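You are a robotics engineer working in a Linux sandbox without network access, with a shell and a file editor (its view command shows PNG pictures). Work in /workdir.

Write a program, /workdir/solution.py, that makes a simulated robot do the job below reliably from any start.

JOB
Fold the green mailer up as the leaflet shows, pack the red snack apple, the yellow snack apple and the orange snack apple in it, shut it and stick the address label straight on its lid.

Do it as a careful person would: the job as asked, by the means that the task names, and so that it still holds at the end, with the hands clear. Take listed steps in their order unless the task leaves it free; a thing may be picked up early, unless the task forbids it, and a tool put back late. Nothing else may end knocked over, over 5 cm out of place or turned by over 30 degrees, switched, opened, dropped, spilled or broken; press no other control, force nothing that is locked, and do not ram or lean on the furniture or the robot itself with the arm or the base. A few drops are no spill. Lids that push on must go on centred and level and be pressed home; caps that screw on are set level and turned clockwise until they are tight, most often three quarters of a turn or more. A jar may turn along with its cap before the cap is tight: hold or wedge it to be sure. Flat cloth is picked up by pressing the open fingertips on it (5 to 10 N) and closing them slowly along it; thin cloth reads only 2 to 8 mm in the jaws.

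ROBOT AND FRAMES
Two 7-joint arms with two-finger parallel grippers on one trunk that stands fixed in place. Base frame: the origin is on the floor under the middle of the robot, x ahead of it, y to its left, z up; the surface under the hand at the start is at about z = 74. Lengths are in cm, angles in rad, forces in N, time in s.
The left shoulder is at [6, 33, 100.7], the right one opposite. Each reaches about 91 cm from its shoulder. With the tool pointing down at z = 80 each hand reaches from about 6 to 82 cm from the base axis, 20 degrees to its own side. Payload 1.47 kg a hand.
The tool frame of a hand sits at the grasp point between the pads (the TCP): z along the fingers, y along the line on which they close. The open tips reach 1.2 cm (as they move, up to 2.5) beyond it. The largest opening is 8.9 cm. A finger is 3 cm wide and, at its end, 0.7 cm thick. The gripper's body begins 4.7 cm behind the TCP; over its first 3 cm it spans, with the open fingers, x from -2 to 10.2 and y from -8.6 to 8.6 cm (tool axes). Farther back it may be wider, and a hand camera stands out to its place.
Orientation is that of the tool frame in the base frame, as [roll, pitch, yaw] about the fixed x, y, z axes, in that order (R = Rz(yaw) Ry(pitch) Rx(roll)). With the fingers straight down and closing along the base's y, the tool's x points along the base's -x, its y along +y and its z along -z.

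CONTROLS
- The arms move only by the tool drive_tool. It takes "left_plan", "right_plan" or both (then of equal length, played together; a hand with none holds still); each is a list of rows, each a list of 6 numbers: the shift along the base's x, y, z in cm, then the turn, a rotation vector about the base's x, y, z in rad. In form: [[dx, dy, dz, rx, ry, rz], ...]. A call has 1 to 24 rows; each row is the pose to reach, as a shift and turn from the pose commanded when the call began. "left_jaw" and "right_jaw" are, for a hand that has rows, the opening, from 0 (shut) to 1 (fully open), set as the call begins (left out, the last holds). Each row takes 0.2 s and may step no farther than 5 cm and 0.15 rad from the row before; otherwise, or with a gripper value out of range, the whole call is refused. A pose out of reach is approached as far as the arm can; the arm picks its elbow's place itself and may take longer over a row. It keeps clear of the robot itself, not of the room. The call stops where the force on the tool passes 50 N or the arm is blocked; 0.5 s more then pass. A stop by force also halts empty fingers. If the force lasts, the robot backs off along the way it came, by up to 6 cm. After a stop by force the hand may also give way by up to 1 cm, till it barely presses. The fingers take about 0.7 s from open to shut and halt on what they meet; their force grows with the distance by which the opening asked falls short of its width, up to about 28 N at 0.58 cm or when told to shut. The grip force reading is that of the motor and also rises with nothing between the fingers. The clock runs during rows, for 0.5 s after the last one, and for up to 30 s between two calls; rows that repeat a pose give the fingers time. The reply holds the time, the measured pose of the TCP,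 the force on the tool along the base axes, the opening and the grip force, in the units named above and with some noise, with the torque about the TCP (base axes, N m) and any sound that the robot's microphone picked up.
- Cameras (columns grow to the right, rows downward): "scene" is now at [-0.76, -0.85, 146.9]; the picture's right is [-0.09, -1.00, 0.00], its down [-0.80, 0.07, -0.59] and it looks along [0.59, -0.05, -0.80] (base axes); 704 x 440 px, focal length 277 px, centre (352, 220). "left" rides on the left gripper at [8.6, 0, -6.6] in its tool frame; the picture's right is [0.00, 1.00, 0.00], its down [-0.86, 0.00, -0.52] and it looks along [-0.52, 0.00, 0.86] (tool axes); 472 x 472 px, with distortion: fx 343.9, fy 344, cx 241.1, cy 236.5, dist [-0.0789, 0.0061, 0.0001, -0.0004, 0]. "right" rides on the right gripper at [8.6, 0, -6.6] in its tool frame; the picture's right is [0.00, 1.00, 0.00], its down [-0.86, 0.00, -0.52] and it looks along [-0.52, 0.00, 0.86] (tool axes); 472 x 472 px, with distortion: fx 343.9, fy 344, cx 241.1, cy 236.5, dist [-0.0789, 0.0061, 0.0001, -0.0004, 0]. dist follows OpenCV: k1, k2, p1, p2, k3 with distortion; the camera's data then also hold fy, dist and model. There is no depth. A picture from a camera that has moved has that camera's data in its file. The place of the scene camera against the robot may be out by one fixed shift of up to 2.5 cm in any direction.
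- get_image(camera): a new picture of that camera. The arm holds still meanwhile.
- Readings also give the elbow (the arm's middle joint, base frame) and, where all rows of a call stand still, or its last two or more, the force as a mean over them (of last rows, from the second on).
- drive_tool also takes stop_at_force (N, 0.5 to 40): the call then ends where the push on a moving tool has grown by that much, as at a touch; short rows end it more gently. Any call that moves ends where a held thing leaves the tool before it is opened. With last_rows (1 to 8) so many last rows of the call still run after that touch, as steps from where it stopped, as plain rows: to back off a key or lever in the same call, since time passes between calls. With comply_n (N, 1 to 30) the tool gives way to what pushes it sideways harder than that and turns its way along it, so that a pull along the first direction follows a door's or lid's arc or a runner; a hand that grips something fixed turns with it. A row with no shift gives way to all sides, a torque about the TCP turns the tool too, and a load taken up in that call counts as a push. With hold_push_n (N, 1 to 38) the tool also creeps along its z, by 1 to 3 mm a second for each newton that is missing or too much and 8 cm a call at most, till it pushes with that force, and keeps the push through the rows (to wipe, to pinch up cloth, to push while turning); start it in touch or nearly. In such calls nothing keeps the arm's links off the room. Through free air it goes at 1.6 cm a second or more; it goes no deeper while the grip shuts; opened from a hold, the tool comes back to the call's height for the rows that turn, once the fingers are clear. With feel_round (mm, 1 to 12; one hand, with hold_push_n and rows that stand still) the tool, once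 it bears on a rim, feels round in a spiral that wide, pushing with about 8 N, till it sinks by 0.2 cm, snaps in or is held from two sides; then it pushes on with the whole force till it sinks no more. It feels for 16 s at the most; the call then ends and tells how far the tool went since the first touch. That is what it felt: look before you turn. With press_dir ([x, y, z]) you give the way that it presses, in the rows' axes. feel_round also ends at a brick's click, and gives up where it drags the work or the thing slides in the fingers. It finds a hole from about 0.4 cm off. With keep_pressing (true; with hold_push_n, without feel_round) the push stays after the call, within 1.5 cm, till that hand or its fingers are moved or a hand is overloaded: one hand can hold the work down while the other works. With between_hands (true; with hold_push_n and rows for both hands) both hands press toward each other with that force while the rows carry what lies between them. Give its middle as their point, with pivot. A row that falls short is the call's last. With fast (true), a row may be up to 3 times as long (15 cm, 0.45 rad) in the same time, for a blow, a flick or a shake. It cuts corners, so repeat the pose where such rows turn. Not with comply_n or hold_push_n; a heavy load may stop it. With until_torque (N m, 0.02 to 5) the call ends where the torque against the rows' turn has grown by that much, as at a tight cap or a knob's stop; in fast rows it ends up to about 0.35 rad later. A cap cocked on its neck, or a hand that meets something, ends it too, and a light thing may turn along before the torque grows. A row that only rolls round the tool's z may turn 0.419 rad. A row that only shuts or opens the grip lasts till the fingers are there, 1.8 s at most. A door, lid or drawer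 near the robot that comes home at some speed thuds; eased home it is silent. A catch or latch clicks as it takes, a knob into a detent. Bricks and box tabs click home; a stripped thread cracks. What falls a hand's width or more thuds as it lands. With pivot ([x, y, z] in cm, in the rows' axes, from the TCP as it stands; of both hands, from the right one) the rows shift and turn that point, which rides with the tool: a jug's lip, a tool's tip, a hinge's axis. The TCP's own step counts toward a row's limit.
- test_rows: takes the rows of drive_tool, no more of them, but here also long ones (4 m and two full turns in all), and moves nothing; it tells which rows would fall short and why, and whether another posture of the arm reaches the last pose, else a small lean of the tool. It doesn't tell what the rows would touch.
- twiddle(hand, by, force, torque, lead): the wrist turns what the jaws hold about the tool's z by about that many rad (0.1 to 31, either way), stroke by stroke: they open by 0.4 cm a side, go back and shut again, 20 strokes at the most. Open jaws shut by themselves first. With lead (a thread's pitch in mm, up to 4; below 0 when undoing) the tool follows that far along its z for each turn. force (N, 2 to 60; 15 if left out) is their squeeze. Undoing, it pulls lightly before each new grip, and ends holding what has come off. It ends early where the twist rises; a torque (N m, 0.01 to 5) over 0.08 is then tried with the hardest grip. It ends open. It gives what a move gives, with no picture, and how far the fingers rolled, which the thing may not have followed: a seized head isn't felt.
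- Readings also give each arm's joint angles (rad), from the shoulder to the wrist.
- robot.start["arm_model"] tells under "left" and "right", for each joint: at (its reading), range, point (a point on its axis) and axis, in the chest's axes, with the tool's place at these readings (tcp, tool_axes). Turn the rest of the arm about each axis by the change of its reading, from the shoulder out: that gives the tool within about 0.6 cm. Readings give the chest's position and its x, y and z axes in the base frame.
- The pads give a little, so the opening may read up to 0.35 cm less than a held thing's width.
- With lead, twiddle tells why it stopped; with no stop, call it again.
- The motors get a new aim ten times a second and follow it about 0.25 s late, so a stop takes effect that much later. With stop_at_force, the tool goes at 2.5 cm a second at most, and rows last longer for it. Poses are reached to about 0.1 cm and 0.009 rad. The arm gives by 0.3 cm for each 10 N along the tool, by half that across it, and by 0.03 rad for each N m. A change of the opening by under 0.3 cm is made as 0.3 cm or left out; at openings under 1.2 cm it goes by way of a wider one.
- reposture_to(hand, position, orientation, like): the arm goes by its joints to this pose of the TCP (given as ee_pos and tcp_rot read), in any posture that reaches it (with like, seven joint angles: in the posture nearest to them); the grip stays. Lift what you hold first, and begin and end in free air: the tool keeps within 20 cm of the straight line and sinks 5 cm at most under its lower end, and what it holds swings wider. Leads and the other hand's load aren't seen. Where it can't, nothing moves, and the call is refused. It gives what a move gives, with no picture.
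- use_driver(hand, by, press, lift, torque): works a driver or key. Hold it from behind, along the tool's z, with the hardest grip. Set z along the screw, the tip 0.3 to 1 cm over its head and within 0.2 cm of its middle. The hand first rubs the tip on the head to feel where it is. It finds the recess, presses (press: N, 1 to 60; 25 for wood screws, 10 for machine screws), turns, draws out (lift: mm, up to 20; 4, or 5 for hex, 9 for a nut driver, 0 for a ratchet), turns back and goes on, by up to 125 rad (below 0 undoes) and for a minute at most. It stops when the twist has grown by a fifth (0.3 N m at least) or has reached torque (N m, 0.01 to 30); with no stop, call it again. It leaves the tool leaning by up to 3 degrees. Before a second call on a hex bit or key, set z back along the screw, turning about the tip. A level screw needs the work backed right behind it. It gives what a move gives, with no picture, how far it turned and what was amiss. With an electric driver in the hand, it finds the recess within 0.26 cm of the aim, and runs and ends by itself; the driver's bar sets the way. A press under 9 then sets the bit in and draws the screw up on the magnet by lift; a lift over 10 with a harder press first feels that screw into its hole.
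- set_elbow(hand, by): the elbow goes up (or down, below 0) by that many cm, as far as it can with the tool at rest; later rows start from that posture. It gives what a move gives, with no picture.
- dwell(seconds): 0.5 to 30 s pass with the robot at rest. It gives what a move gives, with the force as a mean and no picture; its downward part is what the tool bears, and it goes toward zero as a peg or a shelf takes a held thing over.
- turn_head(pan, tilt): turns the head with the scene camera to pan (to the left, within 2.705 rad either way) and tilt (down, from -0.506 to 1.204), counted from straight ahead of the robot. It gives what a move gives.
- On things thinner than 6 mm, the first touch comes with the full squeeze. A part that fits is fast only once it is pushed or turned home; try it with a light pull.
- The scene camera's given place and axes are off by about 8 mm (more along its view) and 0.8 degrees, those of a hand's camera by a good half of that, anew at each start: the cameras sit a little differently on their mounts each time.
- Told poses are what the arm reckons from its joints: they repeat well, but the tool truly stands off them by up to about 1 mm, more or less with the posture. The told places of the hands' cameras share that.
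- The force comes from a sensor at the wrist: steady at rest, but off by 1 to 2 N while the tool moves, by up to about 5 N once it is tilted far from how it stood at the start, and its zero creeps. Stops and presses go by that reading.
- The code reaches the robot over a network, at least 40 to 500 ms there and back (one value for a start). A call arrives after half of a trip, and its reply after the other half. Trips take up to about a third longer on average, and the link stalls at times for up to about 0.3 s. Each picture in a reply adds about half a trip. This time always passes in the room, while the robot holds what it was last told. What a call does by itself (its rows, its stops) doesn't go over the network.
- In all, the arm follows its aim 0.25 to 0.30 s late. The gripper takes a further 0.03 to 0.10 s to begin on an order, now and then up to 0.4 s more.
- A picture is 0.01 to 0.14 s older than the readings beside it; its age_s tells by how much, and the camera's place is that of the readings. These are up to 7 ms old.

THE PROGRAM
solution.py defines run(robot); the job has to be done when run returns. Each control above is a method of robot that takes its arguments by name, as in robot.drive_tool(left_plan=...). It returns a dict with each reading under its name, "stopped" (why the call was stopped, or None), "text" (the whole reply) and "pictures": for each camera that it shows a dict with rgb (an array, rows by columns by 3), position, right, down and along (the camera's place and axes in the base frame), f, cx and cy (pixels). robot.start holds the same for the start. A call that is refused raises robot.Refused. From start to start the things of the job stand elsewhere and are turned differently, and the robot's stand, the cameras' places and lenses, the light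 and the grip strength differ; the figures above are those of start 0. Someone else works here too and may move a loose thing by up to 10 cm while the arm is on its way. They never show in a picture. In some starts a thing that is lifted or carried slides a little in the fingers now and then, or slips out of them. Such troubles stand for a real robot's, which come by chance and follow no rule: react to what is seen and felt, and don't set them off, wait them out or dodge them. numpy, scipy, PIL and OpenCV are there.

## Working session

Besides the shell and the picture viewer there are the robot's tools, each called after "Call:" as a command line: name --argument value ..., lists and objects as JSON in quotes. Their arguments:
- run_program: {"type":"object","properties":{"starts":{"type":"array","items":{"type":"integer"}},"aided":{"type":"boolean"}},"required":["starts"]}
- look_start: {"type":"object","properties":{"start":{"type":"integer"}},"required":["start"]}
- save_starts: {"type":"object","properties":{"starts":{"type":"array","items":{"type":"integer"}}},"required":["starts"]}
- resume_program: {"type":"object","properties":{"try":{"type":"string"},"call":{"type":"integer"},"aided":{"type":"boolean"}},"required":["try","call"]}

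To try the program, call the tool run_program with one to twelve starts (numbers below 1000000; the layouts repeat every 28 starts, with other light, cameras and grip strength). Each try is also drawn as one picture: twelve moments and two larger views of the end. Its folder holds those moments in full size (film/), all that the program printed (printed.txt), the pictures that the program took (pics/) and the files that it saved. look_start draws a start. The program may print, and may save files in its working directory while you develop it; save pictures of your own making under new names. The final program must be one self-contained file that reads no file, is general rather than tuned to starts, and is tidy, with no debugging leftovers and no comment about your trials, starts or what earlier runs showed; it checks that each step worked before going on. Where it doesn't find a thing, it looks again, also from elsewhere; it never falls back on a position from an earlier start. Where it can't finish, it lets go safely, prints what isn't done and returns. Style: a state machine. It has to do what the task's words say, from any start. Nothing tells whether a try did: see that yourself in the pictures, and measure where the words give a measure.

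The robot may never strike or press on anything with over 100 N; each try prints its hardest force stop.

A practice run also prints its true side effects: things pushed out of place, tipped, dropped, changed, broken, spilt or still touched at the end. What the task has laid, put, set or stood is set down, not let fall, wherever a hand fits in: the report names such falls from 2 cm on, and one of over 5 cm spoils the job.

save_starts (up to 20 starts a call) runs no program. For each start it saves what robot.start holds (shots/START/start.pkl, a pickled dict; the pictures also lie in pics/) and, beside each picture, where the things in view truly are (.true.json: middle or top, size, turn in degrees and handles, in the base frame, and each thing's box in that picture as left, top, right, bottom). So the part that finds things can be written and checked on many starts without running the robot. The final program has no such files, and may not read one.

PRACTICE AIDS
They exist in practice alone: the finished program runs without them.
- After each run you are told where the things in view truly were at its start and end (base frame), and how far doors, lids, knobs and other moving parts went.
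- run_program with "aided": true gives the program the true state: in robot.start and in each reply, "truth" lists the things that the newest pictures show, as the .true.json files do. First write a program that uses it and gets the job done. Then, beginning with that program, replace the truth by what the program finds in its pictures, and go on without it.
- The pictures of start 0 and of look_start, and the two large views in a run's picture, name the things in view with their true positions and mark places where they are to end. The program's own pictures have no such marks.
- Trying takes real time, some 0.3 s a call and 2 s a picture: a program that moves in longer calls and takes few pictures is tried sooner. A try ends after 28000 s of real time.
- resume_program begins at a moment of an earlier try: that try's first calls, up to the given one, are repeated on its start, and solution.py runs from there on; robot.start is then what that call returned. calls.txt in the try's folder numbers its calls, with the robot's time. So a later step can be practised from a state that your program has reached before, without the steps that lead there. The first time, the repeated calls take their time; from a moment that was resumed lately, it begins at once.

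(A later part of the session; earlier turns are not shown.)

```bash
cd /workdir && cat src/b_sight.py; cat dev/see.py; cat dev/dbg.py; cat dev/b.sh
```

```text
# ---------------------------------------------------------------- seeing

class View:
    """One picture with its camera, and the kinds of colour in it."""

    def __init__(self, camera, picture):
        self.camera = camera
        self.position = np.array(picture['position'], float)
        self.axes = np.column_stack([picture[key] for key in ('right', 'down', 'along')])
        self.focal = vec(picture['f'], picture.get('fy', picture['f']))
        self.centre = vec(picture['cx'], picture['cy']) - 0.5
        self.dist = np.array(picture.get('dist', np.zeros(5)), float)
        rgb = cv2.GaussianBlur(np.asarray(picture['rgb'], np.float32), (0, 0), 0.7) + 4
        self.shape = rgb.shape[:2]
        lowest = rgb.min(axis=2)
        grey = lowest > 0.72 * rgb.max(axis=2)
        white = np.median(rgb[grey & (lowest >= np.percentile(lowest[grey], 60))], axis=0)
        red, green, blue = np.moveaxis(rgb / white, 2, 0)
        low, high = np.minimum(np.minimum(red, green), blue), np.maximum(np.maximum(red, green), blue)
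        self.level = red
        self.colours = {
            'card': (green > 1.22 * red) & (blue > 0.58 * green) & (blue < 1.03 * green) & (green > 0.09),
            'pale': (low > 0.45) & (low > 0.76 * high),
            'dark': (high < 0.55) & (green < 1.22 * red) & (blue > 0.9 * green) & (red < 1.25 * green),
            'fruit': (red > 1.55 * blue) & (red > 1.1 * green) & (red > 0.3)}

    def place(self, mounts):
        """The camera's place and axes, corrected for how it sits on its mount."""
        error = np.array([mounts[self.camera, i] for i in range(6)])
        return self.position + self.axes @ error[:3], self.axes @ spin(error[3:])

    def project(self, points, mounts):
        position, R = self.place(mounts)
        local = (points - position) @ R
        flat = local[..., :2] / np.maximum(local[..., 2:], 0.5)
        r = np.minimum((flat ** 2).sum(axis=-1, keepdims=True), 2.0)
        k1, k2, _, _, k3 = self.dist
        return self.centre + self.focal * flat * (1 + r * (k1 + r * (k2 + r * k3)))

    def rays(self, pixels, mounts):
        position, R = self.place(mounts)
        flat = cv2.undistortPoints(((pixels - self.centre) / self.focal).reshape(-1, 1, 2), np.eye(3),
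                                   self.dist * vec(1, 1, 0, 0, 1)).reshape(-1, 2)
        rays = np.c_[flat, np.ones(len(flat))] @ R.T
        return position, rays / np.linalg.norm(rays, axis=1, keepdims=True)

    def chart(self, colour, points, mounts):
        """Whether each of a grid of points shows that colour."""
        return sample(self.colours[colour], self.project(points, mounts)) > 0.5


def sample(image, pixels):
    pixels = np.clip(pixels, -9, 9999).astype(np.float32)
    return cv2.remap(image.astype(np.float32), pixels[..., 0], pixels[..., 1], cv2.INTER_LINEAR)


def grid(xs, ys, z):
    x, y = np.meshgrid(xs, ys, indexing='ij')
    return np.stack([x, y, np.full(x.shape, float(z))], axis=-1)


def mirrored(half):
    return half + [(-x, y) for x, y in half[::-1]]


def rectangle(x0, x1, y0, y1):
    return [(x0, y0), (x1, y0), (x1, y1), (x0, y1)]


class Sheet:
    """Flat panels joined by hinges. A state gives its x, y and yaw and each hinge's angle."""

    def __init__(self, panels, height, thickness, colour):
        self.panels, self.height, self.thickness, self.colour = panels, height, thickness, colour
        self.corners, self.rims = [], []
        for _, _, _, outline in panels.values():
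            corners = np.c_[outline, np.zeros(len(outline))]
            rims = []
            for start, end in zip(corners, np.roll(corners, -1, axis=0)):
                count = max(1, round(norm(end - start) / 0.8))
                rims += [(start + (end - start) * (i + 0.5) / count, unit(end - start)) for i in range(count)]
            self.corners.append(corners)
            self.rims.append(np.array(rims))

    def frames(self, state):
        frames = {None: (rot(UP, state['yaw']), vec(state['x'], state['y'], state.get('z', self.height)))}
        for name, (parent, hinge, outward, _) in self.panels.items():
            R, shift = frames[parent]
            turn, hinge = rot(np.cross(outward, UP), state.get(name, 0)), vec(*hinge, 0)
            frames[name] = R @ turn, shift + R @ (hinge - turn @ hinge)
        return [frames[name] for name in self.panels]

    def rim(self, state):
        """Points along the panels' edges on both faces, and the edges' directions."""
        frames = self.frames(state)
        points = np.concatenate([rims[:, 0] @ R.T + shift + self.thickness / 2 * vec(-1, 1)[:, None, None] * R[:, 2]
                                 for (R, shift), rims in zip(frames, self.rims)], axis=1)
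        return points, np.concatenate([rims[:, 1] @ R.T for (R, _), rims in zip(frames, self.rims)])

    def silhouette(self, state, view):
        mask = np.zeros(view.shape, np.uint8)
        for (R, shift), corners in zip(self.frames(state), self.corners):
            slab = corners @ R.T + shift + self.thickness / 2 * vec(-1, 1)[:, None, None] * R[:, 2]
            pixels = np.clip(view.project(slab.reshape(-1, 3), state), -2000, 2000)
            cv2.fillConvexPoly(mask, cv2.convexHull((pixels * 8).round().astype(np.int32)), 1, shift=3)
        return mask > 0

    def edges(self, state, view, background, reach):
        """Looks across the silhouette for the sheet's edge. Gives which rim points were met and where."""
        faces, directions = self.rim(state)
        pixels = view.project(faces, state)
        along = view.project(faces[0] + 0.1 * directions, state) - pixels[0]
        across = along[:, ::-1] * vec(1, -1) / (np.linalg.norm(along, axis=1, keepdims=True) + 1e-9)
        normals, index = np.r_[across, -across], np.tile(np.arange(len(across)), 2)
        face = (((pixels[1] - pixels[0])[index] * normals).sum(axis=1) > 0).astype(int)
        start = pixels[face, index]
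        covered = sample(self.silhouette(state, view), start[:, None] + normals[:, None] * vec(-2, 2, 4, 6)[:, None])
        keep = (covered[:, 0] > 0.5) & (covered[:, 1:].max(axis=1) < 0.3)
        if not keep.any():
            return np.zeros(0, int), np.zeros(0, int), np.zeros((0, 2)), np.zeros((0, 2))
        face, index, start, normals = face[keep], index[keep], start[keep], normals[keep]
        offsets = np.arange(-reach - 3, reach + 3.1, 0.5)
        lines = start[:, None] + normals[:, None] * offsets[:, None]
        level = sample(view.level, lines)
        valid = (sample(view.colours[self.colour], lines)[:, :-12] > 0.6) & (
            sample(view.colours[background], lines)[:, 12:] > 0.6)
        slope = np.abs(level[:, 7:-5] - level[:, 5:-7])
        best = (slope * valid / (1 + (offsets[6:-6] / (1.5 * reach)) ** 2)).argmax(axis=1)
        rows, near = np.arange(len(best))[:, None], np.clip(best[:, None] + np.arange(-2, 3), 0, slope.shape[1] - 1)
        weights = slope[rows, near] ** 3 + 1e-12
        found = start + normals * ((offsets[6:-6][near] * weights).sum(axis=1) / weights.sum(axis=1))[:, None]
        met = (valid & (slope > 0.04))[rows[:, 0], best]
        return face[met], index[met], found[met], normals[met]

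    def fit(self, state, spreads, views, background='pale', reaches=(14, 8, 4, 3)):
        """Adjusts the values named in spreads to the pictures. Also tells how many rim points agree."""
        names, scale = list(spreads), np.array(list(spreads.values()), float)
        first, change = np.array([state[name] for name in names], float), np.zeros(len(names))

        def adjusted(change):
            return {**state, **dict(zip(names, first + change * scale))}

        def misses(change):
            trial = adjusted(change)
            faces = self.rim(trial)[0]
            return np.concatenate([((view.project(faces[face, index], trial) - found) * normals).sum(axis=1)
                                   for view, (face, index, found, normals) in zip(views, edges)])

        for reach in reaches:
            edges = [self.edges(adjusted(change), view, background, reach) for view in views]
            miss = misses(change)
            slopes = np.column_stack([misses(change + 0.01 * step) - miss for step in np.eye(len(names))]) / 0.01
            step = np.zeros(len(names))
            for width in np.geomspace(reach, reach / 4, 6):
                weights = 0.3 / (1 + ((miss + slopes @ step) / width) ** 2) ** 2
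                step = -np.linalg.solve(slopes.T * weights @ slopes + np.eye(len(names)),
                                        slopes.T * weights @ miss + change)
            change = change + step
        return adjusted(change), int((np.abs(misses(change)) < 1.5).sum())

    def mismatch(self, state, views, background='pale'):
        """The share of the sheet's colour and its silhouette that do not cover each other."""
        wrong = total = 0
        for view in views:
            drawn, seen = self.silhouette(state, view), view.colours[self.colour]
            wrong += (drawn & view.colours[background]).sum() + (seen & ~drawn).sum()
            total += seen.sum()
        return wrong / max(total, 1)


def mailer_panels():
    """The die-cut blank (X along the box, Y toward its lid): parent, hinge point, way outward, outline."""
    panels = {
        'base': (None, (0, 0), X, rectangle(-10.33, 10.33, -5.9, 5.9)),
        'front': ('base', (0, -5.9), -Y, rectangle(-10, 10, -12.8, -5.9)),
        'back': ('base', (0, 5.9), Y, rectangle(-10, 10, 5.9, 12.78)),
        'lid': ('back', (0, 12.78), Y, rectangle(-9.2, 9.2, 12.78, 24.27)),
        'tuck': ('lid', (0, 24.27), Y, mirrored([(8.7, 24.27), (8.7, 28.6), (8.4, 29.6), (7.7, 30.3), (6.7, 30.6)]))}
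    ear = [(10, 6.1), (15.5, 6.3), (15.5, 10.9), (13.1, 12.3), (10, 12.5)]
    wing = [(9.2, 12.98), (11.5, 13.58), (13.7, 15.18), (15.2, 17.68), (15.2, 21.48), (9.2, 23.58)]
    for side in (1, -1):
        for name, parent, hinge, outline in (
                ('outer', 'base', 10.33, rectangle(10.33, 17.23, -5.95, 5.95)),
                ('top', ('outer', side), 17.23, rectangle(17.23, 17.91, -5.95, 5.95)),
                ('inner', ('top', side), 17.91, [(17.91, -5.6), (24.55, -5.25), (24.55, 5.25), (17.91, 5.6)]),
                ('front ear', 'front', 10, [(x, -y) for x, y in ear]),
                ('back ear', 'back', 10, ear),
                ('wing', 'lid', 9.2, wing)):
            panels[name, side] = (parent, (side * hinge, 0), side * X, [(side * x, y) for x, y in outline])
    return panels


MAILER = Sheet(mailer_panels(), TABLE + 0.15, 0.3, 'card')
FEEDER_TOP = 7.5
LABEL = Sheet({'held': (None, (0, 0), X, rectangle(-5, -1.67, -5, -1.67)),
               'droop': ('held', (0, -1.67), Y, rectangle(-5, -1.67, -1.67, 5)),
               'sag': ('droop', (-1.67, 0), X, rectangle(-1.67, 5, -5, 5))}, TABLE + FEEDER_TOP, 0.02, 'pale')
FEEDER = Sheet({'block': (None, (0, 0), X, rectangle(-6, 6, -2, 8.3))}, TABLE + 3.7, 7.4, 'dark')
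APPLE = 2.65


def place_of(state):
    return {key: state[key] for key in ('x', 'y', 'yaw')}


def best_match(picture, pattern_at):
    """Slides and turns a pattern over a chart. Gives the score, the cell and the angle of the best place."""
    best = (-np.inf, None, None)
    for yaw in range(-180, 180, 4):
        scores = cv2.filter2D(picture.astype(np.float32), -1, pattern_at(yaw), borderType=cv2.BORDER_CONSTANT)
        if scores.max() > best[0]:
            best = (scores.max(), np.unravel_index(scores.argmax(), scores.shape), yaw)
    return best


def stamp(outlines, yaw, half, cell):
    """Outlines turned by yaw and drawn about the middle of a small chart."""
    size = round(half / cell)
    chart = np.zeros((2 * size + 1, 2 * size + 1), np.uint8)
    for outline in outlines:
        cells = np.array(outline)[:, :2] @ rot(UP, yaw)[:2, :2].T / cell + size
        cv2.fillPoly(chart, [(cells[:, ::-1] * 8).round().astype(np.int32)], 1, shift=3)
    return chart.astype(np.float32)


def spot_blank(view, mounts):
    """The rough place of the flat blank anywhere on the table, or None."""
    points = grid(np.arange(10, 110), np.arange(-70, 60), TABLE)
    chart = view.chart('card', points, mounts) - 0.5 * view.chart('pale', points, mounts)
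    score, cell, yaw = best_match(chart, lambda yaw: stamp(MAILER.corners, yaw, 33, 1))
    return {'x': points[cell][0], 'y': points[cell][1], 'yaw': yaw} if score > 500 else None


def spot_label(view, mounts):
    """The rough place of the label on its dark feeder, or None."""
    points = grid(np.arange(22, 95, 0.5), np.arange(-25, 70, 0.5), TABLE + FEEDER_TOP)
    dark, pale = view.chart('dark', points, mounts), view.chart('pale', points, mounts)

    def pattern(yaw):
        paper = stamp([rectangle(-4.6, 4.6, -5, 4.6)], yaw, 12, 0.5)
        block = stamp([rectangle(-5.8, 5.8, -1.5, 8)], yaw, 12, 0.5) * (
            1 - stamp([rectangle(-4.9, 4.9, -5, 5)], yaw, 12, 0.5))
        return block / block.sum() - paper / paper.sum()

    score, cell, yaw = best_match(dark.astype(float) - pale, pattern)
    trials = [LABEL.fit({**mounts, 'x': points[cell][0], 'y': points[cell][1], 'yaw': (yaw + turn) % 360 - 180},
                        {'x': 1, 'y': 1, 'yaw': 6}, [view], 'dark', (6, 4, 3))[0] for turn in (0, 90, 180, 270)]

    def likeness(state):
        block = FEEDER.silhouette(state, view) & ~LABEL.silhouette(state, view)
        return view.colours['dark'][block].sum() - view.colours['pale'][block].sum()

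    return place_of(max(trials, key=likeness)) if score > 0.9 else None


def spot_apples(view, mounts):
    """The middles of the apples that stand on the table, from their round outlines."""
    mask = cv2.morphologyEx(view.colours['fruit'].astype(np.uint8), cv2.MORPH_OPEN, np.ones((3, 3), np.uint8))
    height, apples = TABLE + APPLE, []
    for contour in cv2.findContours(mask, cv2.RETR_EXTERNAL, cv2.CHAIN_APPROX_NONE)[0]:
        blob = cv2.drawContours(np.zeros_like(mask), [contour], 0, 1, -1)
        depth = cv2.distanceTransform(np.pad(blob, 1), cv2.DIST_L2, 5)[1:-1, 1:-1]
        eye, rim = view.rays(contour[:, 0].astype(float), mounts)
        while depth.max() > 4:
            row, column = np.unravel_index(depth.argmax(), depth.shape)
            ray = view.rays(vec(column, row), mounts)[1][0]
            distance = (height - eye[2]) / min(ray[2], -0.05)
            radius = APPLE * view.focal[0] / distance
            if not 0.65 * radius < depth.max() < 1.5 * radius:
                break
            cv2.circle(depth, (int(column), int(row)), round(1.25 * radius), 0, -1)
            fit = least_squares(lambda xy: np.linalg.norm(np.cross(rim, vec(*xy, height) - eye), axis=1) - APPLE,
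                                (eye + distance * ray)[:2], loss='cauchy', f_scale=0.25)
            if (np.abs(fit.fun) < 0.45).sum() > 2.2 * radius and 20 < fit.x[0] < 100 and abs(fit.x[1]) < 75:
                apples.append(fit.x)
    return apples
import sys, json, time, glob; sys.path.insert(0, 'dev')
import vis
from PIL import Image
exec(open('src/a_core.py').read() + open('src/b_sight.py').read())
np.set_printoptions(precision=2, suppress=True, linewidth=170)
CAMS = ('scene', 'left', 'right')
M0 = {(c, i): 0.0 for c in CAMS for i in range(6)}
def V(png): return View(png[:-4].split('_')[-1], vis.load(png))
def things(s):
    T = {}
    for k in CAMS:
        for t in json.load(open(f'shots/{s}/pics/000_{k}.true.json'))['things']:
            if t['name'] == 'snack apple': T.setdefault('A', set()).add(tuple(t['centre']))
            elif 'centre' in t: T[t['name']] = (*t['centre'][:2], t.get('yaw'))
    return T
def classes(v):
    im = np.zeros((*v.shape, 3), np.uint8)
    for k, c in (('card', (0, 200, 0)), ('pale', (255, 255, 255)), ('dark', (0, 0, 200)), ('fruit', (255, 0, 0))): im[v.colours[k]] = c
    return im
def overlay(png, sheet, state, bg='pale', k=1):
    v = V(png); im = cv2.resize(vis.load(png)['rgb'], None, fx=k, fy=k, interpolation=cv2.INTER_CUBIC)
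    for (R, sh), c in zip(sheet.frames(state), sheet.corners):
        cv2.polylines(im, [((v.project(c @ R.T + sh, state) + .5) * k * 8 - 4).round().astype(np.int32)], True, (255, 255, 0), 1, cv2.LINE_AA, 3)
    for p in sheet.edges(state, v, bg, 3)[2]: cv2.circle(im, tuple(((p + .5) * k).astype(int).tolist()), 1, (255, 0, 255), -1)
    return im
def show(ims, cols, size=None):
    h = max(i.shape[0] for i in ims); w = max(i.shape[1] for i in ims)
    ims = [np.pad(i, ((0, h - i.shape[0]), (0, w - i.shape[1]), (0, 0))) for i in ims]; ims += [ims[0] * 0] * (-len(ims) % cols)
    im = np.vstack([np.hstack(ims[i:i + cols]) for i in range(0, len(ims), cols)])
    if size: im = cv2.resize(im, None, fx=size, fy=size, interpolation=cv2.INTER_AREA)
    Image.fromarray(im).save('dev/m.png')
# ---- dev helpers (not part of the final program)
np.set_printoptions(precision=2, suppress=True, linewidth=170)
class Dev:
    def __init__(s, robot):
        s.r = robot; s.start = dict(robot.start); s.start.setdefault('arm_model', MODEL); s.Refused = robot.Refused; s.n = 0
    def __getattr__(s, name):
        f = getattr(s.r, name)
        def call(**kw):
            rep = f(**kw); s.n += 1
            for l in rep['text'].split('\n'):
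                if any(w in l.lower() for w in ('sound', 'click', 'out of reach', 'thud')): print('  !!', l[:200])
            if rep.get('stopped') and 'stop_at_force' not in kw: print('  STOP', rep['stopped'][:120])
            return rep
        return call
SHORT = lambda n: n[13:].replace('right ', 'R').replace('left ', 'L').replace(' wall', '').replace('wall ', '').replace(' ear', 'E').replace('lid wing', 'wing')
def truth(b, tag='', cams=('scene',), show=True):
    d = {}
    for c in cams:
        for t in b.robot.get_image(camera=c).get('truth', []):
            if 'now' in t: d[SHORT(t['name'])] = t['now']
            if t['name'] == 'green mailer': d['M'] = (*t['centre'], t['yaw'], t['tilt'])
            if t['name'] == 'snack apple': d.setdefault('A', []).append(t['centre'])
            if t['name'] == 'address label': d['L'] = (*t['centre'], t['yaw'], t['tilt'])
    if show: print('ANG', tag, d.get('M'), ' '.join(f'{k}={v:.0f}' for k, v in sorted(d.items()) if k not in 'MAL' and abs(v) > 0.9))
    return d
def true_frame(b, tag='', cams=('scene',), default=None):
    m = truth(b, tag, cams).get('M'); return Frame(m[0], m[1], m[3]) if m else default
def say(tag, F, *arms):
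    print(f"{tag} t={arms[0].bot.reply['time']}", *[f"{a.name[0]}: tip={F.local(a.tip)} F={np.round(a.force @ F.R, 1)} g={a.gap}" for a in arms])
#!/bin/bash
cd /workdir; cat src/a_core.py src/b_sight.py dev/model.py dev/dbg.py "$@" > solution.py; python3 -m py_compile solution.py; date +%T
```

```bash
cd /workdir && cat dev/ops4.py; echo ------; sed -n '/^def run/,$p' runs/036_start7/solution.py; echo -----; cat dev/ops5.py; echo ------; sed -n '/^def run/,$p' runs/043_start7/solution.py; echo -----; cat dev/lab.py; sed -n '/^def run/,$p' runs/044_start7/solution.py
```

```text
def ray(deg, end=1):
    return vec(0, end * cos(deg), sin(deg))
FRONT_HINGE, BACK_HINGE = vec(0, -5.9, 0.15), vec(0, 5.9, 0.15)
def low(F, *point, tilt=53):
    return F.tip(point, (-sin(tilt), 0.12, -cos(tilt)), -Y)
def polar(r, deg): return 10.75 + r * cos(deg), 0.15 + r * sin(deg)
def lid_grip(F, wall, lid=0):
    d = ray(wall + lid)
    return F.tip(BACK_HINGE + 6.88 * ray(wall) + 7.0 * X + 9.9 * d, -X * sin(72) - d * cos(72), d)
def straddle(F, x, z, gap, y=-1.0):
    return F.tip((x, y, z), -UP, -Y, gap, -X)
def down(x, y, z, camera=(0, -1, 0)):
    return Pose((x, y, z), axes(-UP, vec(*camera)))
def park(b, arm, at, to):
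    arm.travel(down(*at, 92), gap=OPEN)
    arm.move(down(*at, 76.8)); arm.grip(0)
    arm.move(down(*at, 85), down(*to, 85), down(*to, 76.9), step=4); arm.grip(7.5); arm.move(down(*to, 88), step=4.5)
def ear_pose(F, end, wall, ear, radius=3.8, off=0.0):
    d, n = ray(wall, end), ray(wall + 90, end)
    along, outward = X * cos(ear) + n * sin(ear), X * sin(ear) - n * cos(ear)
    late = np.interp(ear, (40, 130), (0, 1))
    rise = np.interp(ear, (0, 45), (3.2, 3.8)) if end > 0 else 2.0
    fingers = vec(-sin(53), 0.0 if end > 0 else -0.15 * late, -cos(53))
    R = axes(fingers, -Y)
    half = 1.5 * abs(R[:, 0] @ outward) + 0.7 * abs(R[:, 1] @ outward)
    return F.tip(vec(10, 5.9 * end, 0.15) + rise * d + radius * along + (0.15 + half + off) * outward, fingers, -Y)
def hold_lid(b, arm, box, wall, lid=0):
    F = box.side(arm.side); g = lid_grip(F, wall, lid)
    arm.travel(g.back(8) + 3 * UP, gap=7)
    arm.move(g.back(6), g); arm.grip(0); say('lid', F, arm)
def let_go(b, arm):
    arm.grip(4); arm.move(arm.aim.back(9), arm.aim.back(12) + 4 * UP)
def shift(b, arm, goal, wall, lid=0):
    arm.move(lid_grip(goal.side(arm.side), wall, lid), step=1.5)
def upright(b, arm, box, a0):
    F = box.side(arm.side); lid = lambda a: np.interp(a, (a0, 89), (0, 8))
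    arm.move(*[lid_grip(F, a, lid(a)) + -0.1 * UP for a in np.linspace(a0, 89, 7)[1:]], step=1.5)
    for _ in range(4):
        miss = 11 - arm.force[2]
        if abs(miss) < 2.5: break
        arm.move(arm.aim + -UP * np.clip(miss / 40, -0.25, 0.25))
    hinge = F.point(*(BACK_HINGE + 6.88 * ray(89)))
    arm.move(arm.aim.turned(hinge, rot(box.along(1, 0, 0), -6)), turn=0.04); say('upright', F, arm)
def flat_ears(b, arm, box, back):
    F = box.side(arm.side)
    arm.travel(low(F, 17, -13, 12), gap=0)
    arm.move(low(F, 13, -12.8, 2.2), low(F, 13.2, -9, 2.2))
    arm.move(*[ear_pose(F, -1, 90, e) for e in range(0, 166, 15)], ear_pose(F, -1, 90, 178), step=1.4)
    arm.move(ear_pose(F, -1, 90, 180, off=-0.6), step=0.4, stop_at_force=5); say('front flat', F, *b.arms); truth(b, '', (arm.name,))
    arm.move(*[ear_pose(F, -1, 90, e) for e in (165, 140, 115, 90, 70)], low(F, 18, -1, 6), low(F, 18.5, 11.5, 4.5), low(F, 13.6, 11.2, 1.4))
    arm.move(*[ear_pose(F, 1, back, e) for e in range(0, 166, 15)], ear_pose(F, 1, back, 178), step=1.4)
    arm.move(ear_pose(F, 1, back, 180, off=-0.3), step=0.4, stop_at_force=5); say('back flat', F, *b.arms); truth(b, '', (arm.name,))
    arm.move(*[ear_pose(F, 1, back, e) for e in (165, 140, 115, 90, 70)], low(F, 20, 3, 9)); truth(b, 'rest', (arm.name,))
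def nudge(b, arm, box):
    F = box.side(arm.side)
    arm.move(low(F, 19, -10, 7), low(F, 7, -10, 5.5)); arm.move(low(F, 7, -7.8, 5.5), step=1); truth(b, 'nudged', (arm.name,))
    arm.move(low(F, 7, -10, 5.5), low(F, 20, -9, 7))
def raise_flap(b, arm, box, wall):
    F = box.side(arm.side); o = b.other(arm); g = o.aim
    arm.travel(low(F, 27, 0, 7), gap=0)
    o.move(g + 4.0 * UP, step=1.5); truth(b, 'lifted', (arm.name,))
    arm.move(low(F, 26.5, 0, 1.0), low(F, 23.6, 0, 1.0))
    o.move(g, step=1.5)
    upright(b, o, box, wall); truth(b, 'upright', (arm.name, 'scene'))
    way = [low(F, x, -1.0, z) for r, a in ((12.9, 15), (12.8, 27), (12.4, 38), (12, 50), (12, 62), (12, 74), (12, 83), (12, 88.5)) for x, z in [polar(r, a)]]
    way += [low(F, x, -1.0, z) for x, z in ((10.0, 12.2), (8.3, 11.6), (6.5, 9.9), (5.7, 8.3))]
    arm.move(*way, step=1.4)
    arm.move(low(F, 5.7, -1, 6.3), step=1.0, stop_at_force=15); say('curl', F, *b.arms); truth(b, 'curl', (arm.name,))
    arm.move(low(F, 6.5, -1.5, 11), low(F, 11, -1.5, 15), low(F, 18, -1.5, 17))
def wrap(b, arm, box):
    F = box.side(arm.side); g = 6.5
    arm.travel(straddle(F, 18, 17, g), gap=g)
    arm.move(straddle(F, 16, 10.5, g), straddle(F, 12, 9.8, g))
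    arm.move(*[straddle(F, x, z, g) for x, z in ((9.2, 9.4), (7.2, 8.2), (6.1, 6.4), (6, 5.3))], step=1.0)
    for g, z in ((5.5, 4.4), (4.7, 3.4), (4.0, 2.2), (3.8, 0.9)):
        arm.move(straddle(F, 10.7 - g, z, g), gap=g, step=0.7)
    say('deep', F, *b.arms); truth(b, '', (arm.name,))
    for g in (3.0, 2.3, 1.6):
        arm.move(straddle(F, 10.6 - g, 0.9, g), gap=g); print(b.reply['text'][-120:].replace('\n', '|'))
    arm.move(straddle(F, 10, 0.9, 0), gap=0); say('shut', F, *b.arms)
    arm.grip(4); arm.move(arm.aim + 10 * UP, arm.aim + F.along(8, -4, 20)); truth(b, 'left alone', (arm.name, 'scene'))
------
def run(robot):
    b = Bot(Dev(robot)); L, R = b.arms
    box = Frame(48.3, -0.1, -90)
    R.move(R.aim + 8 * UP)
    for at, to in (((48.2, -34.5), (48, -52)), ((62.7, -37.9), (58, -52)), ((61.9, -20.2), (67, -49))): park(b, R, at, to)
    hold_lid(b, R, box, 52)
    box = Frame(48, -9, -90); shift(b, R, box, 52); truth(b, 'H1')
    flat_ears(b, L, box, 52)
    hold_lid(b, L, box, 52); let_go(b, R)
    box = Frame(48, 0, -90); shift(b, L, box, 52); truth(b, 'H2')
    flat_ears(b, R, box, 52); nudge(b, R, box); raise_flap(b, R, box, 52); wrap(b, R, box)
    L.move(lid_grip(box.side(-1), 85, 2), step=1.0); say('eased', box, L)
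    hold_lid(b, R, box, 85, 2); let_go(b, L)
    box = Frame(48, -9, -90); shift(b, R, box, 85, 2); truth(b, 'H3', ('scene', 'left'))
    raise_flap(b, L, box, 85); wrap(b, L, box)
    let_go(b, R); truth(b, 'box', ('scene', 'left', 'right'))
-----
LID_HINGE = vec(0, 5.9, 7.03)
def lid_axes(beta):
    "along the lid from its hinge, and out of its top"
    return vec(0, -cos(beta), sin(beta)), vec(0, sin(beta), cos(beta))
def corner(F, point, outward, fingers, camera, gap=0.0):
    "closed fingertips with their leading corner on a face"
    R = axes(fingers, camera)
    lead = 1.45 * R[:, 0] * np.clip(8 * R[:, 0] @ outward, -1, 1) + 0.7 * R[:, 1] * np.clip(8 * R[:, 1] @ outward, -1, 1)
    return F.tip(vec(*point) + lead, fingers, camera)
def pack(b, arm, box, at, slot):
    x, y = slot; f = unit(vec(0.05 * x, 0.17 if y > 0 else 0.06, -1))
    R = axes(box.along(*f), box.along(0, -1, 0)); Rp = rot(UP, -90) @ R
    off = -0.6 * (y < 0)
    pick = Pose(vec(*at, 76.6) + Rp[:, 2] * (0.9 - tip_reach(5.3)) - off * Rp[:, 0], Rp)
    put = Pose(box.point(x, y + off, 2.6 + 0.3 + 0.1) + R[:, 2] * (0.9 - tip_reach(5.3)), R)
    via = box.point(22, -6, 15)
    arm.travel(pick + 12 * UP, via, gap=OPEN); arm.move(pick); arm.grip(0); g = arm.gap
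    arm.move(pick + 11 * UP, step=4)
    over = Pose(box.point(x, -5, 14), R)
    arm.travel(over, via); arm.move(put.back(7.5), put.back(1.5)); arm.move(put, step=0.8); say('put', box, arm)
    arm.grip(g + 0.7); arm.move(put.back(7.5), over); print(g, truth(b, 'packed', (arm.name,)).get('A'))
def wing_pose(F, a, off=0.0):
    fingers = vec(-sin(60), 0.15 * np.interp(a, (40, 130), (0, 1)), -cos(60)); R = axes(fingers, -Y)
    along, outward = vec(cos(a), -sin(a), 0), vec(sin(a), cos(a), 0)
    half = 1.5 * abs(R[:, 0] @ outward) + 0.7 * abs(R[:, 1] @ outward)
    return F.tip(LID_HINGE + 9.2 * X + 5.8 * UP + np.interp(a, (0, 90, 180), (4.8, 4.0, 4.8)) * along + (0.15 + half + off) * outward, fingers, -Y)
def flat_wing(b, arm, box):
    F = box.side(arm.side)
    arm.travel(wing_pose(F, 0, 2) + F.along(6, 0, 3), gap=0)
    arm.move(wing_pose(F, 0, 2), wing_pose(F, 0, 0.5))
    arm.move(*[wing_pose(F, a) for a in range(0, 166, 15)], wing_pose(F, 176), step=1.4)
    arm.move(wing_pose(F, 180, -0.3), step=0.4, stop_at_force=4); say('wing flat', F, *b.arms); truth(b, '', (arm.name,))
    arm.move(*[wing_pose(F, a) for a in (165, 140, 115, 90, 70)], wing_pose(F, 70) + F.along(4, 0, 2)); truth(b, 'rest', (arm.name,))
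def side_pinch(F, beta, x=6.2, gap=0.6, behind=0.0):
    d, n = lid_axes(beta)
    return F.tip(LID_HINGE + x * X + 8.0 * d + (0.15 + behind) * n, -X * sin(80) - d * cos(80), -d, gap, n)
def pinch_wing(b, arm, box):
    F = box.side(arm.side)
    arm.travel(side_pinch(F, 90, 14, 5.4, 0.8), gap=5.4)
    arm.move(side_pinch(F, 90, 10, 5.4, 0.8), side_pinch(F, 90, 6.2, 5.4, 0.8), step=1.3)
    for g in (4.2, 3.0, 1.8): arm.move(side_pinch(F, 90, 6.2, g, 0.3), gap=g)
    arm.move(side_pinch(F, 90), gap=0); say('pinch', F, *b.arms); truth(b, '', (arm.name,))
def tuck_pose(F, a, off=0.0):
    d, n = lid_axes(90 - a)
    return corner(F, LID_HINGE + 11.49 * UP + 3.5 * X + np.interp(a, (0, 60), (5.0, 4.6)) * d + (0.15 + off) * n, n, vec(-sin(45), -0.1, -cos(45)), Y)
def crease_tuck(b, arm, box):
    F = box.side(arm.side)
    arm.travel(tuck_pose(F, 0, 2) + F.along(3, 0, 5), F.point(17, 3, 27))
    arm.move(tuck_pose(F, 0, 2), tuck_pose(F, 0, 0.5))
    arm.move(*[tuck_pose(F, a) for a in range(0, 61, 15)], step=1.4); say('tuck 60', F, *b.arms); truth(b, '', (arm.name,))
    arm.move(*[tuck_pose(F, a) for a in (75, 90, 103, 115)], step=1.4); say('tuck', F, *b.arms); truth(b, '', (arm.name,))
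    arm.move(*[tuck_pose(F, a) for a in (90, 65, 40)], tuck_pose(F, 40) + F.along(12, 0, 4)); truth(b, 'rest', (arm.name,))
def crease_lid(b, arm, box):
    F = box.side(arm.side)
    arm.move(*[side_pinch(F, a) for a in range(80, 29, -10)], step=1.2); say('lid down', F, arm); truth(b, '', (arm.name, 'scene'))
    arm.move(*[side_pinch(F, a) for a in (40, 50, 60)], step=1.2)
    for g in (1.8, 3.0, 4.0): arm.move(side_pinch(F, 60, 6.2, g, 0.4), gap=g)
    arm.move(side_pinch(F, 60, 14, 4.0, 0.4), side_pinch(F, 60, 17, 4.0, 0.4) + 5 * UP, step=2); truth(b, 'lid rest', (arm.name, 'scene'))
def backstop(F, off=0.0):
    return corner(F, (1.0, 6.15 + off, 5.4), Y, vec(-0.8, -0.35, -0.5), Y)
def tuck_point(beta, tau, r):
    d, n = lid_axes(beta - tau)
    return LID_HINGE + 11.49 * lid_axes(beta)[0] + r * d + 0.15 * n
def cap(F, beta, tau, gap):
    n = lid_axes(beta)[1]
    over = [(tuck_point(beta, tau, r) + gap * Y - LID_HINGE) @ n - 0.15 for r in (5.6, 4.6)]
    r = min(4.6, 5.6 + over[0] / (over[1] - over[0])) if tau > 80 else 4.6
    return F.tip(tuck_point(beta, tau, r) + 1.0 * X, -UP, X, gap, -Y)
CAP = [(62, 50, 0), (55, 62, 0), (47, 70, 0), (42, 82, 0), (41, 94, 0), (41, 105, 0), (38, 114, 0.1), (32, 113, 0.3), (25, 109, 0.5), (19, 105, 0.6)]
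def thumb(F, beta, y, sink):
    return F.tip((1.0, y, 7.2 + (5.9 - y) * math.tan(math.radians(beta)) - sink), -UP, X, 8.5, Y)
def shut(b, arm, box):
    o = b.other(arm); F, G = box.side(arm.side), box.side(o.side); g = 7.0
    o.travel(backstop(G, 4) + G.along(3, 0, 6), gap=0); o.move(backstop(G, 2), backstop(G))
    way = [cap(F, *p[:2], g) + -p[2] * UP for p in CAP]
    arm.travel(way[0] + 5 * UP, F.point(16, -2, 24), gap=g)
    arm.move(*way[:7], step=1.2); say('cap', F, *b.arms); truth(b, '', (arm.name,))
    arm.move(*way[7:9], step=0.7); say('cap', F, *b.arms); truth(b, '', (arm.name,))
    arm.move(*way[9:], step=0.7); say('cap', F, *b.arms); truth(b, '', (arm.name,))
    arm.move(thumb(F, 17, 1.5, 0.5), gap=8.5, step=0.3); say('eased', F, *b.arms); truth(b, '', (arm.name,))
    arm.move(thumb(F, 12, 0.3, 0.4), thumb(F, 6, -1.3, 0.3), step=0.7); say('thumb', F, *b.arms); truth(b, '', (arm.name,))
    arm.move(thumb(F, 3, -3.0, 0.2), step=0.7)
    arm.move(thumb(F, 0, -3.0, 1.0), step=0.3, stop_at_force=10); say('pressed', F, *b.arms); truth(b, '', (arm.name,))
    arm.move(arm.aim + F.along(0, 0, 4), arm.aim + F.along(3, 0, 12)); o.move(backstop(G, 3) + G.along(3, 0, 8)); truth(b, 'shut', (arm.name, 'scene', o.name))
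------
def run(robot):
    b = Bot(Dev(robot)); L, R = b.arms
    box = Frame(48.3, -9.0, -90)
    L.move(L.aim + 10 * Y)
    for at, slot in (((47.9, -52.0), (-4.4, 2.0)), ((57.9, -51.9), (3.8, 2.0)), ((67, -49), (-0.3, -1.9))): pack(b, R, box, at, slot)
    R.travel(low(box, 24, 0, 15), box.point(20, -6, 15))
    hold_lid(b, L, box, 90); flat_wing(b, R, box); pinch_wing(b, R, box); let_go(b, L)
    flat_wing(b, L, box); crease_tuck(b, L, box); crease_lid(b, R, box); shut(b, R, box)
    box = true_frame(b, 'box', ('scene', 'right', 'left'), box)
    R.travel(look(box.point(26, 0, 20), box.point(0, 0, 9), UP), gap=OPEN)
    L.travel(down(45, 30, 100, (1, 0, 0)))
    take_label(b, L, Frame(60.8, 35.2, -94))
    p = box.point(2, 0.15, 0); goal = Frame(p[0], p[1], box.yaw); g = label_grip(goal, 30, 55, 1.3, -2.7, -1) + -0.15 * UP
    L.travel(g + 10 * UP)
    for z in (8, 7, 6, 5, 4, 3, 2, 1, 0.3, 0):
        L.move(g + z * UP, step=0.7); say('lay', goal, L); print(truth(b, '', ('right',), False).get('L'))
-----
def look(p, at, up=UP):
    a = unit(vec(*at) - vec(*p)); r = unit(np.cross(a, up)); d = np.cross(a, r)
    R = np.column_stack([r, d, a]) @ np.array([[0, 1, 0], [-0.856, 0, -0.517], [-0.517, 0, 0.856]])
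    return Pose(vec(*p) - R @ vec(8.6, 0, -6.6), R)
def label_grip(F, bend, az, reach, x=0, cam=1):
    d = vec(0, cos(bend), -sin(bend)); f, c = X * sin(az) + d * cos(az), X * cos(az) - d * sin(az)
    return F.tip(vec(x, -1.7, 7.5) - reach * d + 1.5 * abs(sin(az)) * -d, f, cam * c)
def take_label(b, L, label):
    g = label_grip(label, 30, 55, 1.3, -2.7, -1)
    L.travel(g + label.along(-2, -6, 5), gap=4.4); L.move(g + label.along(0, -3, 1.2)); L.move(g, step=1); L.grip(0); say('label', label, L)
    L.move(g + label.along(1.5, 1.0, 2.5), step=0.35); say('peel', label, L); L.move(g + label.along(2, 0, 12))
def dab(F, x, y, z): return corner(F, (x, y, z), UP, vec(-sin(20), 0, -cos(20)), Y) if 0 else F.tip((x, y, z), -UP, X)
def lay_label(b, L, R, box):
    p = box.point(2, 0.15, 0); goal = Frame(p[0], p[1], box.yaw)
    def pose(s, bend): return label_grip(goal, bend, 55, 1.3, -2.7, -1) + goal.along(0, 7.5 * (1 - cos(s)), 7.5 * sin(s) - 0.15)
    L.travel(pose(36, 18) + 6 * UP); L.move(pose(36, 18) + 1.5 * UP); print(truth(b, '', ('right',), False).get('L'))
    for s, bend in ((36, 18), (30, 20), (22, 24), (14, 28), (7, 33), (1, 36)):
        L.move(pose(s, bend), step=0.7); say('lay', goal, L); d = truth(b, '', ('right',), False); print(d.get('L'), d.get('M'))
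    R.travel(dab(goal, 3.3, 3.3, 14), gap=0); R.move(dab(goal, 3.3, 3.3, 8.2)); R.move(dab(goal, 3.3, 3.3, 6), step=0.3, stop_at_force=4); say('dab', goal, L, R)
    z = goal.local(R.tip)[2]
    L.grip(1.6); L.move(L.aim + goal.along(-2, -2.5, 1.2), step=0.8); say('off', goal, L, R); L.move(L.aim + goal.along(-10, -3, 12))
    print(truth(b, '', ('right', 'scene'), False).get('L'))
    for y in (3.3, 0, -3.3):
        for x in (3.3, 0, -3.3):
            R.move(R.aim + 0.8 * UP, dab(goal, x, y, z + 0.8), dab(goal, x, y, z - 0.15), step=2); say('dab', goal, R)
    R.move(R.aim + goal.along(3, 0, 16)); print(truth(b, 'end', ('right', 'scene')).get('L'))
def run(robot):
    b = Bot(Dev(robot)); L, R = b.arms
    box = Frame(48.4, -8.8, -90)
    shut(b, R, box)
    box = true_frame(b, 'box', ('scene', 'right', 'left'), box)
    R.travel(look(box.point(26, 0, 20), box.point(0, 0, 9), UP), gap=OPEN)
    L.travel(down(45, 30, 100, (1, 0, 0)))
    take_label(b, L, Frame(60.8, 35.2, -94))
    lay_label(b, L, R, box)
```

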